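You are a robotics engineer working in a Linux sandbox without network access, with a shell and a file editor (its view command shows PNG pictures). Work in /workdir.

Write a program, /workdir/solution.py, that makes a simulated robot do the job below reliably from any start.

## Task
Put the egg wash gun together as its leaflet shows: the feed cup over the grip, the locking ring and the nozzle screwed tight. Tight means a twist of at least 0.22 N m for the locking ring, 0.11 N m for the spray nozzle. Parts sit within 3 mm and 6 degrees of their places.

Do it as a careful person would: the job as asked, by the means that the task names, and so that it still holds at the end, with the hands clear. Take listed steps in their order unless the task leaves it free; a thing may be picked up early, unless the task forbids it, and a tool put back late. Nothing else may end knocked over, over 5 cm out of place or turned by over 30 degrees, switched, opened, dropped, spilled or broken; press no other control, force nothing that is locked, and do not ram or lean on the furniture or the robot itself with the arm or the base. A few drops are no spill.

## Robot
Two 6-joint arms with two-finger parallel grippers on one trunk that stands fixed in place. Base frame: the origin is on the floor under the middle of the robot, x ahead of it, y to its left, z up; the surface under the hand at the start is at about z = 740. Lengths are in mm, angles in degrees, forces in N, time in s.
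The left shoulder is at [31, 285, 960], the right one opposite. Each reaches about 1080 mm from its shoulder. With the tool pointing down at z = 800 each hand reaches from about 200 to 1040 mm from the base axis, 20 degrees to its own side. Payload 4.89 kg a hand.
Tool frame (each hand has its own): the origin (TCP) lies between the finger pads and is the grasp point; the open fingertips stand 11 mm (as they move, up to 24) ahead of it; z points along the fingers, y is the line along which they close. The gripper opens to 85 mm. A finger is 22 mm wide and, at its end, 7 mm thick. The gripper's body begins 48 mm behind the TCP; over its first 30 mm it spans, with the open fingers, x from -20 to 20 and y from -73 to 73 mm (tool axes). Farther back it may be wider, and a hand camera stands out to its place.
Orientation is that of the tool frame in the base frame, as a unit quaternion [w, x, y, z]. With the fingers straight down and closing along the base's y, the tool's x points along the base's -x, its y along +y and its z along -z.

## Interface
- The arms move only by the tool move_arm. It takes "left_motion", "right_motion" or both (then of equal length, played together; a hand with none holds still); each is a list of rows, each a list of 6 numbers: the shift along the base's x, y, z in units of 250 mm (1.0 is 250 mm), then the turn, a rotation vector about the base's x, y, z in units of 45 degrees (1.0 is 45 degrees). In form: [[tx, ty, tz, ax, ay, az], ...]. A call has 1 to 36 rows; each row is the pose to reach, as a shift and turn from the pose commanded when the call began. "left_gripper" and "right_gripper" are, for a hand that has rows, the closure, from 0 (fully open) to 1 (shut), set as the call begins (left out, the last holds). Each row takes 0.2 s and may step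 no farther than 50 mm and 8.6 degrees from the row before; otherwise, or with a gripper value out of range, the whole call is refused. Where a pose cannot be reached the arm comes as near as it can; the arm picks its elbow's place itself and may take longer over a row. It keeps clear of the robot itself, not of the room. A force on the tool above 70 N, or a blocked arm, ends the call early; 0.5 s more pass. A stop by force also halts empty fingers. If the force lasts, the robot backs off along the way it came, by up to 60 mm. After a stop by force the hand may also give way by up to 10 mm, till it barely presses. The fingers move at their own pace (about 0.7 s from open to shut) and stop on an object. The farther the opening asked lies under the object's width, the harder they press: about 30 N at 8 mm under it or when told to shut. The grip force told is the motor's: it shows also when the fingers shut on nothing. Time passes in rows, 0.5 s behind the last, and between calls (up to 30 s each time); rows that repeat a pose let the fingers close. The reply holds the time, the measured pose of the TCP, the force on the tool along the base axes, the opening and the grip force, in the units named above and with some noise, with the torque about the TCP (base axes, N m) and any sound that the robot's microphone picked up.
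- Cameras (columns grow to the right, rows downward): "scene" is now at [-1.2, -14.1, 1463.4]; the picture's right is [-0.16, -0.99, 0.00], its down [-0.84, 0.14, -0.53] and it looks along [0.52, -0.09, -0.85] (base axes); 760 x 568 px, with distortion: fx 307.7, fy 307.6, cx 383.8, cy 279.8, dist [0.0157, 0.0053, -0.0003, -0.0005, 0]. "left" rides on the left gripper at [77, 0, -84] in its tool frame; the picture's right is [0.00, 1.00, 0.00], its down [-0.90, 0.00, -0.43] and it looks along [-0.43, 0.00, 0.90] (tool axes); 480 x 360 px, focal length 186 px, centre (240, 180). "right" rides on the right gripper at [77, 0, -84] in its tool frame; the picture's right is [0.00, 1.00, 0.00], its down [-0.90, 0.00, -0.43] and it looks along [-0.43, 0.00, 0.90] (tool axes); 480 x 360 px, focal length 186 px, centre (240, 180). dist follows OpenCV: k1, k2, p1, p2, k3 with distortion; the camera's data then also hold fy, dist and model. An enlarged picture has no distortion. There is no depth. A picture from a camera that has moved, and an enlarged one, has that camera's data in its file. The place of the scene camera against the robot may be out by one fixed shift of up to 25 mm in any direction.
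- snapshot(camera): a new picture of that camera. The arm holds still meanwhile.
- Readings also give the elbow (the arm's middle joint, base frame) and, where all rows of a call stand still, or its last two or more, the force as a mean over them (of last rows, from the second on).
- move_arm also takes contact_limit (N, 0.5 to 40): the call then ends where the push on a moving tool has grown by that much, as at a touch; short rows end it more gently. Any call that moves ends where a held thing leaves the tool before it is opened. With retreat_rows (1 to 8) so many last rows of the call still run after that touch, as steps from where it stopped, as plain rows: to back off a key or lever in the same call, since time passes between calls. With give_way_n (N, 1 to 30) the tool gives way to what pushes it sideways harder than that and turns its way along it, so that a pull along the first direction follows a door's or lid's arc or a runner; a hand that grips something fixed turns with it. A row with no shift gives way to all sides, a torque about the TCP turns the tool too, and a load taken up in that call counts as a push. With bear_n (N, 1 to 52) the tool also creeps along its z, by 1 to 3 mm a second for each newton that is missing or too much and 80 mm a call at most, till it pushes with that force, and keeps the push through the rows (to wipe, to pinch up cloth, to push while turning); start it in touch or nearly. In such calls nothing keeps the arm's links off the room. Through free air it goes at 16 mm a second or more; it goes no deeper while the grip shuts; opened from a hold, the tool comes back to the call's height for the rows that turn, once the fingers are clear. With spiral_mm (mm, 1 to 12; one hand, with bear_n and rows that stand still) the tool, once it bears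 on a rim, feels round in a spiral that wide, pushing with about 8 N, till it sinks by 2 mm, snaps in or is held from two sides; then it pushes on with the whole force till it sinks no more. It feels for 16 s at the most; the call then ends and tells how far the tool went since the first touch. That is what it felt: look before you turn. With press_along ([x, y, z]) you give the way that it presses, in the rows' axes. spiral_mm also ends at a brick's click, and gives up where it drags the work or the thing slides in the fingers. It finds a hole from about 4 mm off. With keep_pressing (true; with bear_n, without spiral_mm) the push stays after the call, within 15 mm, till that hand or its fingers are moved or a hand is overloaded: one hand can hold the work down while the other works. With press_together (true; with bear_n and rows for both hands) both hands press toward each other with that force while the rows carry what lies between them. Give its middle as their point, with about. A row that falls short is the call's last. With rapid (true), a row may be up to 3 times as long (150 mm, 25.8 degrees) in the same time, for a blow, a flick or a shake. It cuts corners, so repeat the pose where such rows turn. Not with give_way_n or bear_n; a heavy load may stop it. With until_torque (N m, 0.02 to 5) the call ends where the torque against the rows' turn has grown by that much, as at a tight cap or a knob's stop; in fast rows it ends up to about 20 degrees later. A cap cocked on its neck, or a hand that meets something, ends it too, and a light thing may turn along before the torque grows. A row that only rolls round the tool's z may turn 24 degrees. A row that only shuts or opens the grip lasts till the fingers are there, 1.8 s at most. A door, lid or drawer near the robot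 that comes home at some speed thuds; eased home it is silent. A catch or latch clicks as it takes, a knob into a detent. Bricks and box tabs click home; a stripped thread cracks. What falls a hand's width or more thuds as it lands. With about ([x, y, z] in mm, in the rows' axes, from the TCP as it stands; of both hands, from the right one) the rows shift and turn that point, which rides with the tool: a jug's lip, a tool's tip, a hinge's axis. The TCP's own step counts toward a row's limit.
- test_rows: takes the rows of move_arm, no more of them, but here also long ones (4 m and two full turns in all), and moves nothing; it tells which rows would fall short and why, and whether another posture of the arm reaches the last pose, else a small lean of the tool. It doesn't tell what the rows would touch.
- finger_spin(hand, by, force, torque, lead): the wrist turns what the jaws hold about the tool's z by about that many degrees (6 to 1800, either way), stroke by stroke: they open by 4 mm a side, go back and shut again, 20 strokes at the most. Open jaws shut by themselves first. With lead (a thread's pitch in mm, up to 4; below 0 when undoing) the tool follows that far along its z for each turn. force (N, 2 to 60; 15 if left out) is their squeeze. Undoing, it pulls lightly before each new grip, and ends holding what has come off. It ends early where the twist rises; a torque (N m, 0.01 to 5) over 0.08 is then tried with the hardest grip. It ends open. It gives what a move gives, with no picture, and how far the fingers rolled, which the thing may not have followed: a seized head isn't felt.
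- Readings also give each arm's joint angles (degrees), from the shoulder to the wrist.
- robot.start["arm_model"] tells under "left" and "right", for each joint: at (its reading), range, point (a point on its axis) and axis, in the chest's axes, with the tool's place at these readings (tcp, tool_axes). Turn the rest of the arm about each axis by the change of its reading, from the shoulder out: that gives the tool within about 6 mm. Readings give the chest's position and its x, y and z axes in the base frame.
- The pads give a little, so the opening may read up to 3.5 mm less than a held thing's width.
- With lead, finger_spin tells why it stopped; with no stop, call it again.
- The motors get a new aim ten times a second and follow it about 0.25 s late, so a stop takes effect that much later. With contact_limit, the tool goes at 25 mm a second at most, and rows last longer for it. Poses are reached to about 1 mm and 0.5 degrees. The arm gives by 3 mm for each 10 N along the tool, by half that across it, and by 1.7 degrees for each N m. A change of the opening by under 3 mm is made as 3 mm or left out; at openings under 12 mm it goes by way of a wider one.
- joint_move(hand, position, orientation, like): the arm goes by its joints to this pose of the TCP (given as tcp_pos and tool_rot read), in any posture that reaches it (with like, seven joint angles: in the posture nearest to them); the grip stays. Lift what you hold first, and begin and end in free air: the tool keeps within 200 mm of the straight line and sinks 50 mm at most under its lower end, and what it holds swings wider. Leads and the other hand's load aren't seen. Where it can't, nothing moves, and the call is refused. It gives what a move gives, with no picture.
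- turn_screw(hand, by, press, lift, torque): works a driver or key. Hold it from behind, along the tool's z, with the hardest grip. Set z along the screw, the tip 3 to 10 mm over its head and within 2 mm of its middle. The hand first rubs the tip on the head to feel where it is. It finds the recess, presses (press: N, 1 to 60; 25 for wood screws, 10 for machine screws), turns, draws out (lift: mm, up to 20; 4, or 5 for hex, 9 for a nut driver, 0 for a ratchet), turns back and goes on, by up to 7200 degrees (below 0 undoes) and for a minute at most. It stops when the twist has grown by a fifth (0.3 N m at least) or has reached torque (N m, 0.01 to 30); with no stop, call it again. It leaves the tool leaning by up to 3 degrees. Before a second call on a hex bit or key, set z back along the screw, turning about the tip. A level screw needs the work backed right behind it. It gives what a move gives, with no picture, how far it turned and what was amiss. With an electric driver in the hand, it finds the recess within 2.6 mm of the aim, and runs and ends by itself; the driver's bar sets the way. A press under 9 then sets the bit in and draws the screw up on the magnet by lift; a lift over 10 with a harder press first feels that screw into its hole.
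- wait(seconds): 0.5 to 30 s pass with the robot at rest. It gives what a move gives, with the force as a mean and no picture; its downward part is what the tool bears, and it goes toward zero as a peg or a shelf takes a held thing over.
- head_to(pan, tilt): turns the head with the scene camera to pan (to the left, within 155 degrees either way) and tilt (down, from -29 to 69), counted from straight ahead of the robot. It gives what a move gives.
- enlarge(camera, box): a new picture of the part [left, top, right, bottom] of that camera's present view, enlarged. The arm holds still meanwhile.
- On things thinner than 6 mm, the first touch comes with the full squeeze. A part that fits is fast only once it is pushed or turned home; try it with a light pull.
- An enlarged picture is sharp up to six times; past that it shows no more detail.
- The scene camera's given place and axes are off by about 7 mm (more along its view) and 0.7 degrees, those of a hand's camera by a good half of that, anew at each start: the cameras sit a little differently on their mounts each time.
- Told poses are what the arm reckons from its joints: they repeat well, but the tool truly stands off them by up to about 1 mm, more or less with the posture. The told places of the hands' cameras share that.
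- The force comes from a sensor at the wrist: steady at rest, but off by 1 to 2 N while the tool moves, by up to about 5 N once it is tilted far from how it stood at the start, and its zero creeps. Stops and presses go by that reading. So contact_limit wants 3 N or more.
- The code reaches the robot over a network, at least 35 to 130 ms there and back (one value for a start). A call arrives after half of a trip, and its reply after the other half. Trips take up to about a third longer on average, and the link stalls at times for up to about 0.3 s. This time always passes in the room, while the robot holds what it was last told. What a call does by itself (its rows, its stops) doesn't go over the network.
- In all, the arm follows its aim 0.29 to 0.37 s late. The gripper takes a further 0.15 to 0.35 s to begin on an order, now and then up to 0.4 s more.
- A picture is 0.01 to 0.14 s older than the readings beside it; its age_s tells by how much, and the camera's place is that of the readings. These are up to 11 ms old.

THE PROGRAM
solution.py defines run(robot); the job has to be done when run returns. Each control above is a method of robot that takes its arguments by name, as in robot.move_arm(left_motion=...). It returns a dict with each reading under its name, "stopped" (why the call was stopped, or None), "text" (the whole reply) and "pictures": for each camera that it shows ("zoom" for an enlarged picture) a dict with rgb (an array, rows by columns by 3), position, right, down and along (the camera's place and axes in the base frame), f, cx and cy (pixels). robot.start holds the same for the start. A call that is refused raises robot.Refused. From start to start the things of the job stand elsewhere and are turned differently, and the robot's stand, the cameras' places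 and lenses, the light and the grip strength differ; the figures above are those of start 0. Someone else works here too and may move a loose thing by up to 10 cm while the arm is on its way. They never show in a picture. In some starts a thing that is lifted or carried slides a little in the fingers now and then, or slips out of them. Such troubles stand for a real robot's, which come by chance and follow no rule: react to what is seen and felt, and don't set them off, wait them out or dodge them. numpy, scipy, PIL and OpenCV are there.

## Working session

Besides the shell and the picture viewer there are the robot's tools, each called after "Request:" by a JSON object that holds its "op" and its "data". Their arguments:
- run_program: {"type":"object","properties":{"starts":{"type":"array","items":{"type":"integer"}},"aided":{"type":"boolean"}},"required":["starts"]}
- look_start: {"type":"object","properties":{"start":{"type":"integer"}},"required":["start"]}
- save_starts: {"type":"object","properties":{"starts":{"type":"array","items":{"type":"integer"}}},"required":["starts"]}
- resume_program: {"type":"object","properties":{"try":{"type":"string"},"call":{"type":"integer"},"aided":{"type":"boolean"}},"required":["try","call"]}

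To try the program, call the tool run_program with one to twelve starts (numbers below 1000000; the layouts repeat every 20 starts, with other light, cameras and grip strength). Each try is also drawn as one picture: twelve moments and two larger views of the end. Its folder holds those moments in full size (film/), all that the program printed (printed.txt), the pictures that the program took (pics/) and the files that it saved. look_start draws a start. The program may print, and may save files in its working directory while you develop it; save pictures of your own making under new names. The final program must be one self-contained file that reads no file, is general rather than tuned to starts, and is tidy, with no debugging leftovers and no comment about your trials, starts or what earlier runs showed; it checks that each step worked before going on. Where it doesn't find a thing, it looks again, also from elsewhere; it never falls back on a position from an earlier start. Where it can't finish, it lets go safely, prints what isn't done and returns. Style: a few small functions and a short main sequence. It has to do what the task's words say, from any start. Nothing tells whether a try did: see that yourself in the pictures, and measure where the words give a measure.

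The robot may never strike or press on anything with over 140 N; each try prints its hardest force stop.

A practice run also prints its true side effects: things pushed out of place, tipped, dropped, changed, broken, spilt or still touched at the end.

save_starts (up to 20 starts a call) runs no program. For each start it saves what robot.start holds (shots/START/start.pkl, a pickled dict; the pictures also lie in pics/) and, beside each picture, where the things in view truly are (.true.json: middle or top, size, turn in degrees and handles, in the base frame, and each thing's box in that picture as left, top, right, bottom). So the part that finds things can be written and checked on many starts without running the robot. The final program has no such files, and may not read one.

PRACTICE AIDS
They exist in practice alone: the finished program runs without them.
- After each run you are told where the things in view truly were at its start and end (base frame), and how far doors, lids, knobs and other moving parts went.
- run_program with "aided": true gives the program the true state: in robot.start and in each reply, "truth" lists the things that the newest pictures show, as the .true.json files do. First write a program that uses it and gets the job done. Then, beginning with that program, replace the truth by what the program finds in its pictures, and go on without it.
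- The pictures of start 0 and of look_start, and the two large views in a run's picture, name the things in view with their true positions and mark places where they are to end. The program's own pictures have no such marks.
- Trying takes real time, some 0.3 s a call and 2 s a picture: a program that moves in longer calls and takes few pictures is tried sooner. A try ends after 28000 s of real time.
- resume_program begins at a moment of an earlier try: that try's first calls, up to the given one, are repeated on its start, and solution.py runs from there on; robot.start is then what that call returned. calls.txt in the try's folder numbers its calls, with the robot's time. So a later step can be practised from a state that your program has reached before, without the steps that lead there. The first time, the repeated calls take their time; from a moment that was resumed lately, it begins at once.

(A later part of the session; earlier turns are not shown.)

View /workdir/m.png

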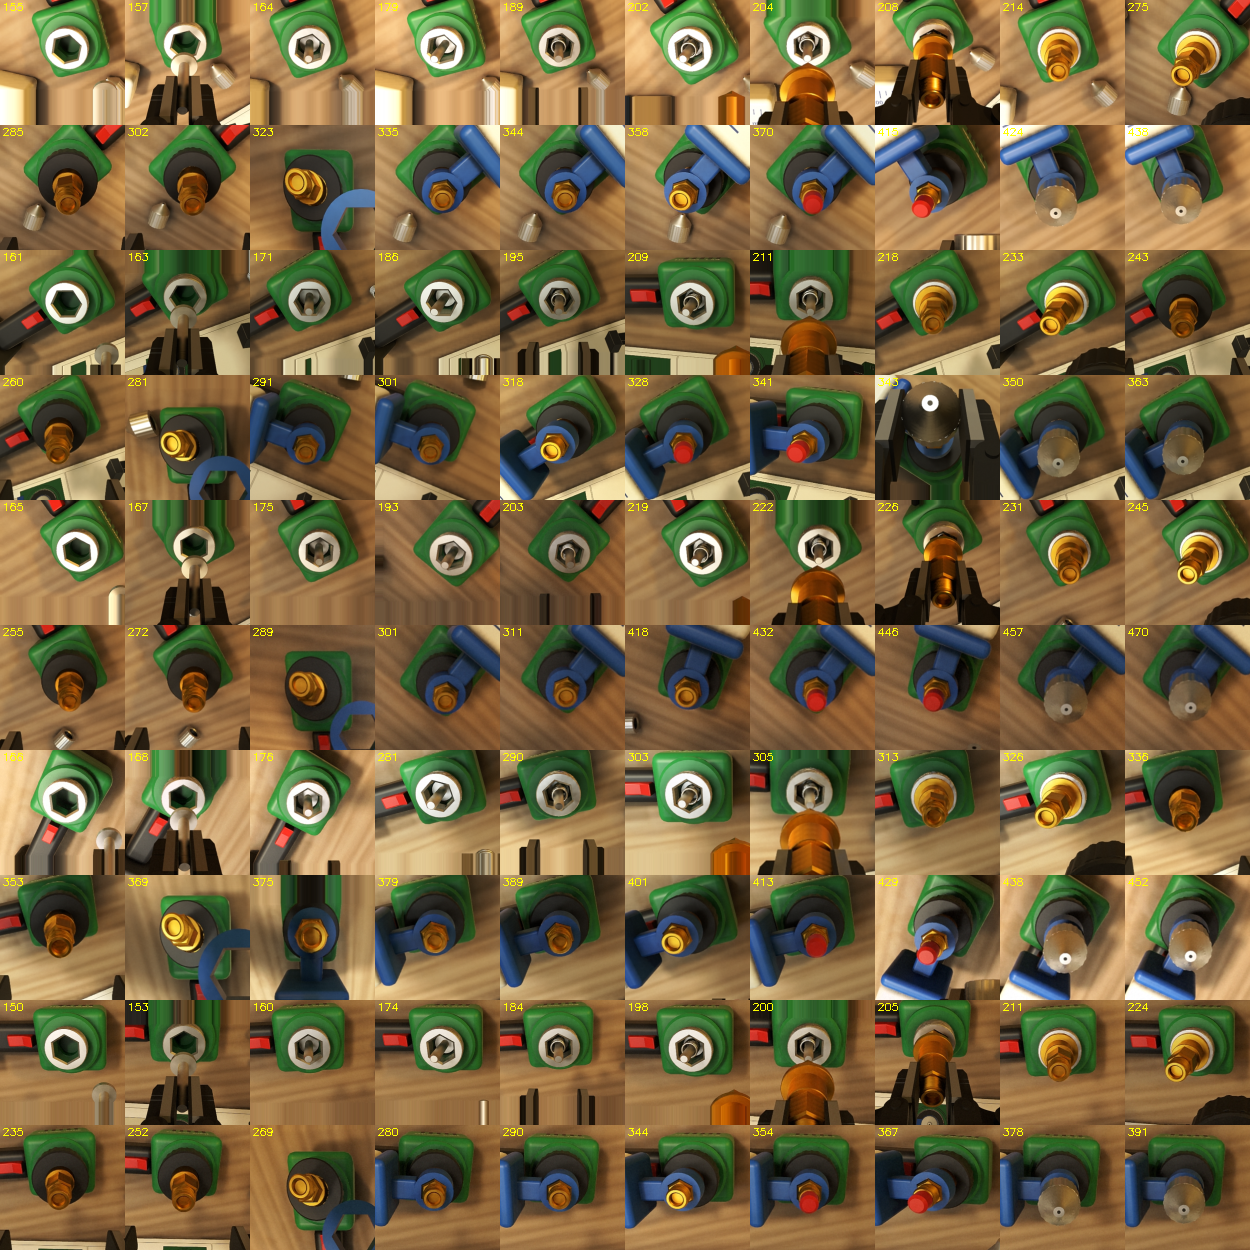

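View /workdir/s234.png

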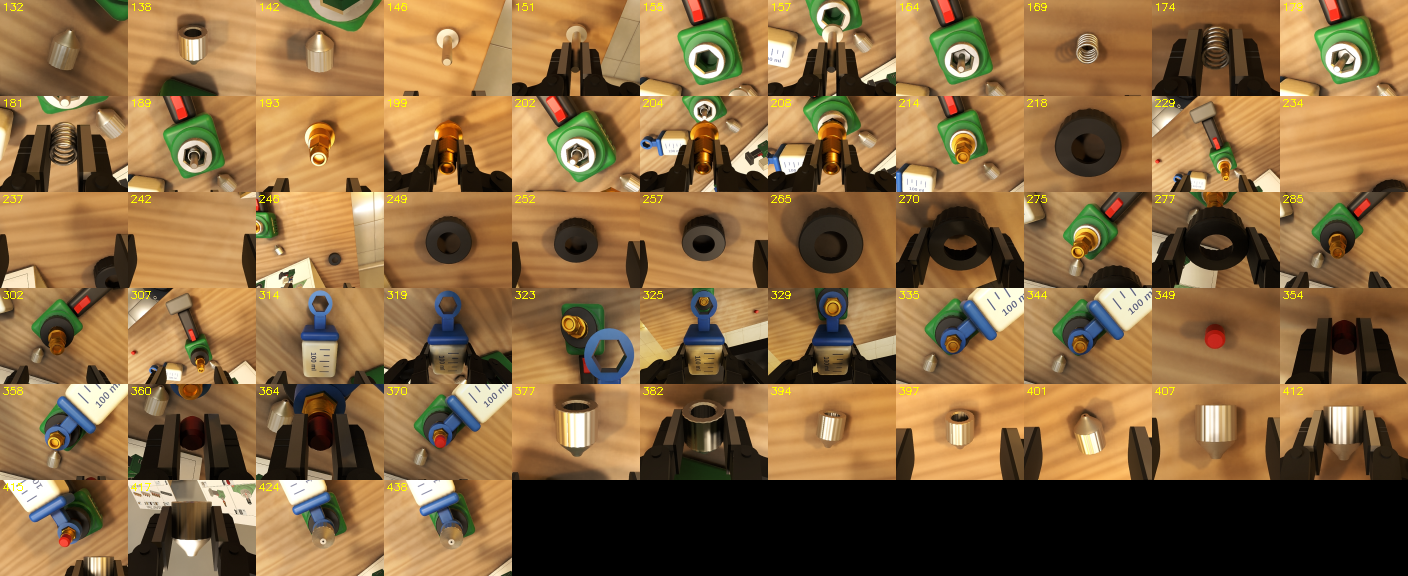

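View /workdir/s236.png

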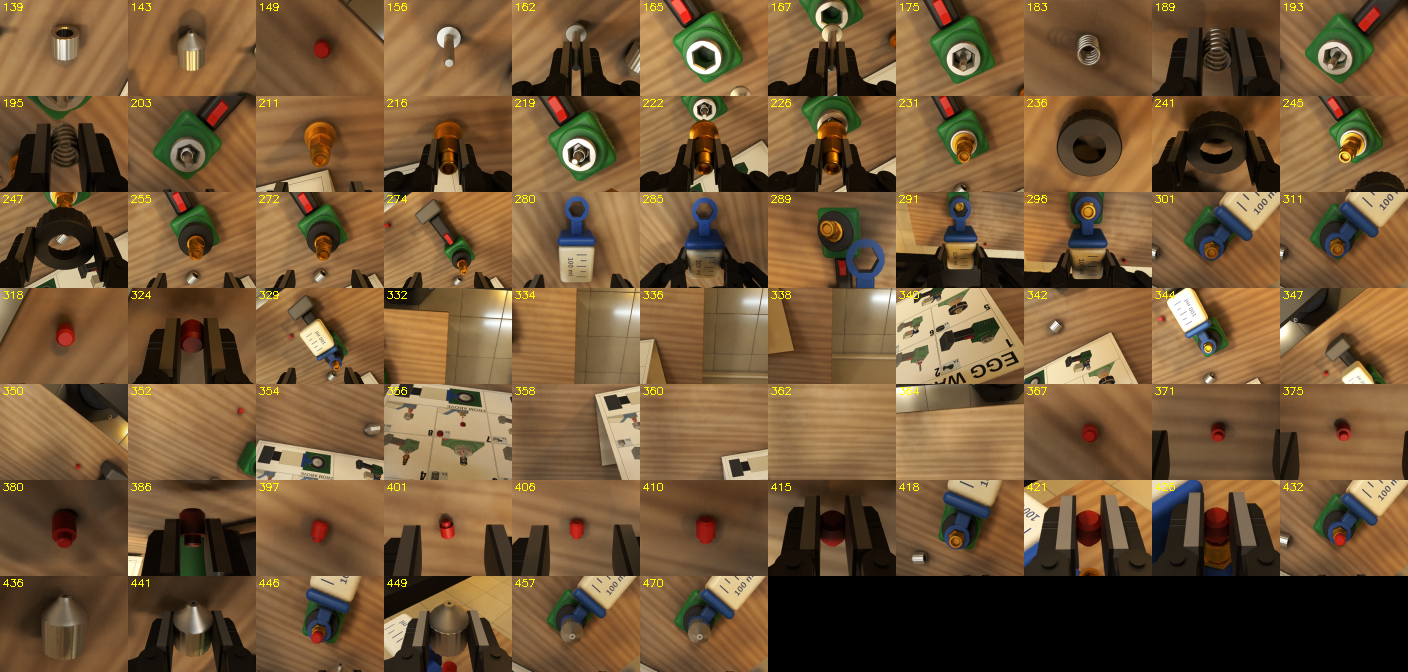

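View /workdir/s238.png

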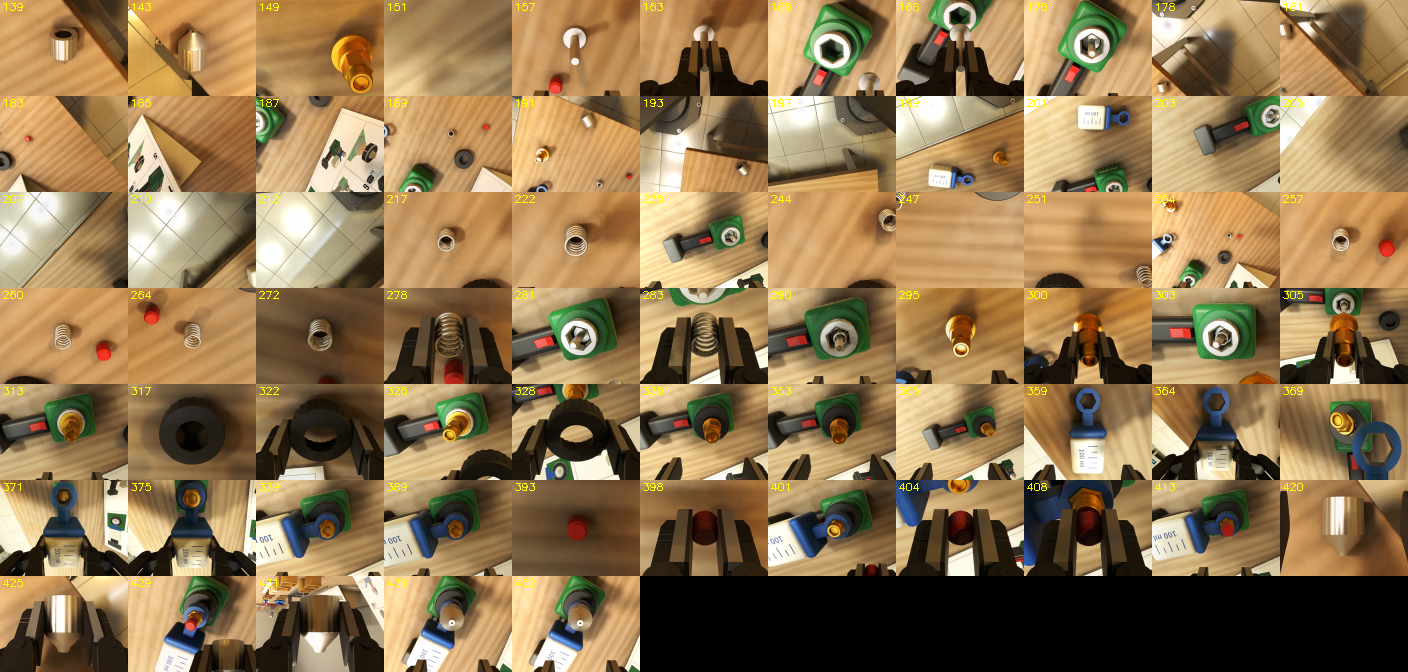

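View /workdir/s239.png

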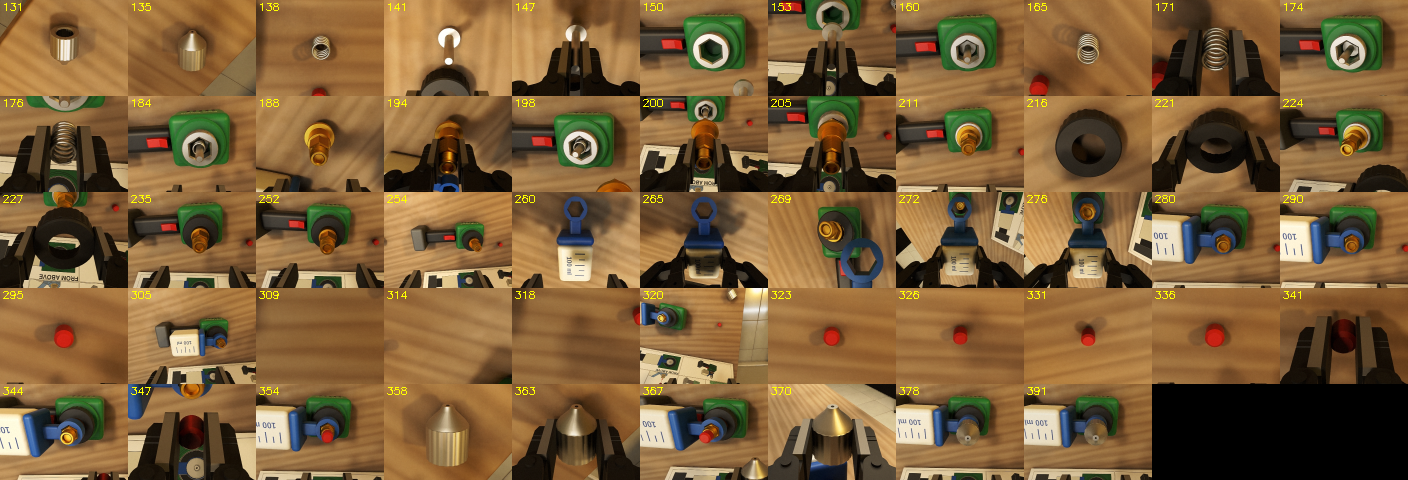

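View /workdir/runs/088_start236/film.png

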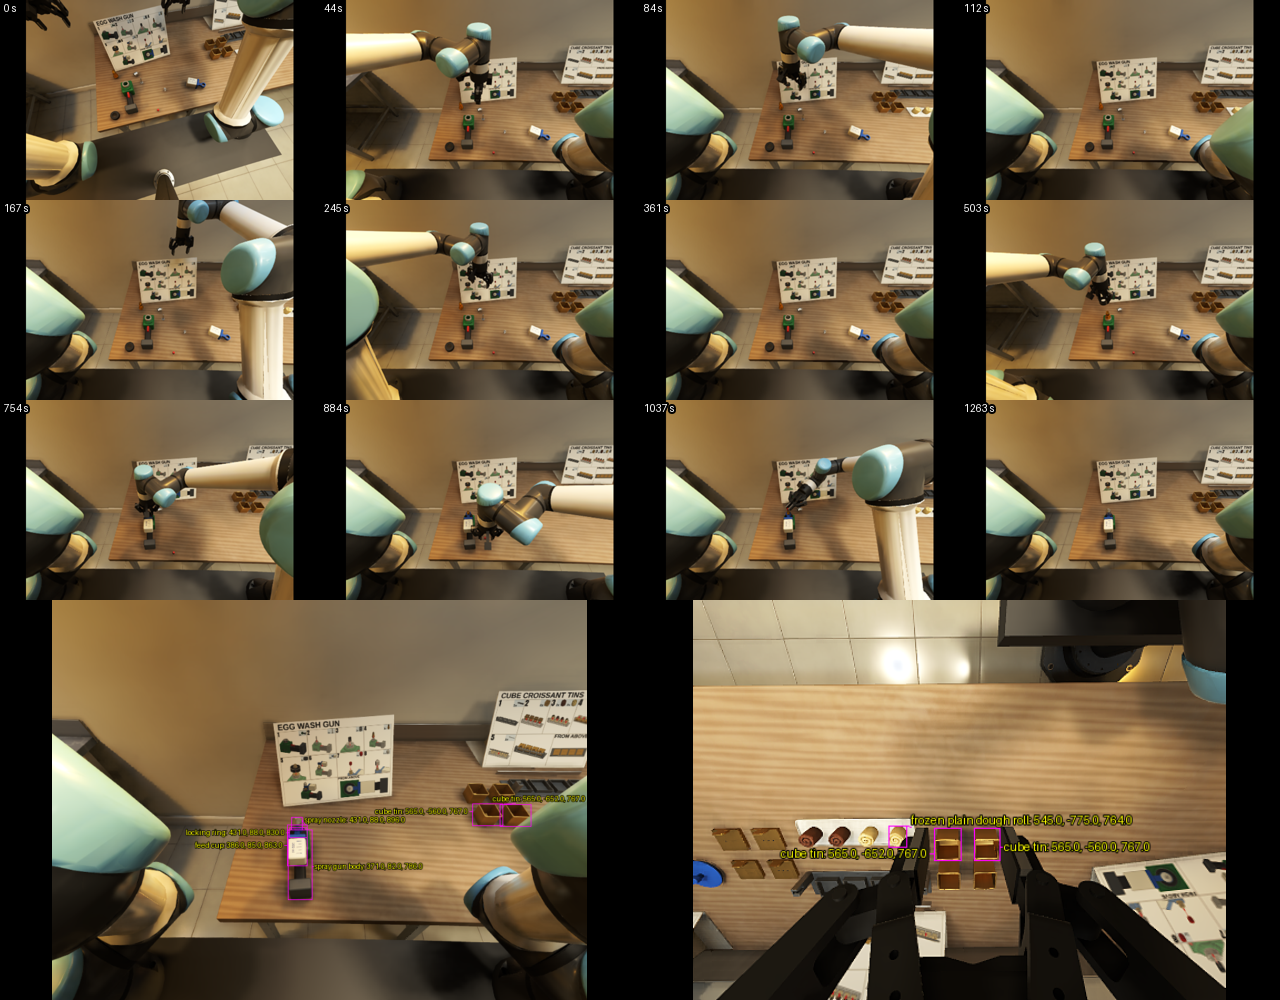

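```bash
cd /workdir && md5sum solution.py final_v2.py runs/088_start242/solution.py runs/087_start223/solution.py; grep -n -E "open\(|truth|pickle|imwrite|print\(" solution.py; for d in runs/087_* runs/088_*; do echo $d calls $(wc -l < $d/calls.txt) zooms $(ls $d/pics | grep -c zoom.png) printed $(wc -c < $d/printed.txt); done
```

```text
0eef56bd3e04a4d5e416c9e0b242d121  solution.py
0eef56bd3e04a4d5e416c9e0b242d121  final_v2.py
0eef56bd3e04a4d5e416c9e0b242d121  runs/088_start242/solution.py
0eef56bd3e04a4d5e416c9e0b242d121  runs/087_start223/solution.py
1280:        print(f"Not done ({error}):", ", ".join(part.name for part in PARTS if part not in bench.built))
runs/087_start223 calls 339 zooms 102 printed 0
runs/087_start224 calls 383 zooms 111 printed 0
runs/087_start225 calls 317 zooms 88 printed 0
runs/087_start226 calls 338 zooms 95 printed 0
runs/087_start227 calls 375 zooms 110 printed 0
runs/087_start228 calls 313 zooms 87 printed 0
runs/087_start229 calls 341 zooms 92 printed 0
runs/087_start230 calls 387 zooms 102 printed 0
runs/087_start231 calls 397 zooms 114 printed 0
runs/087_start232 calls 359 zooms 100 printed 0
runs/088_start233 calls 314 zooms 89 printed 0
runs/088_start234 calls 385 zooms 103 printed 0
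runs/088_start235 calls 316 zooms 87 printed 0
runs/088_start236 calls 418 zooms 116 printed 0
runs/088_start237 calls 301 zooms 88 printed 0
runs/088_start238 calls 400 zooms 115 printed 0
runs/088_start239 calls 342 zooms 97 printed 0
runs/088_start240 calls 309 zooms 89 printed 0
runs/088_start241 calls 310 zooms 87 printed 0
runs/088_start242 calls 320 zooms 89 printed 0
```

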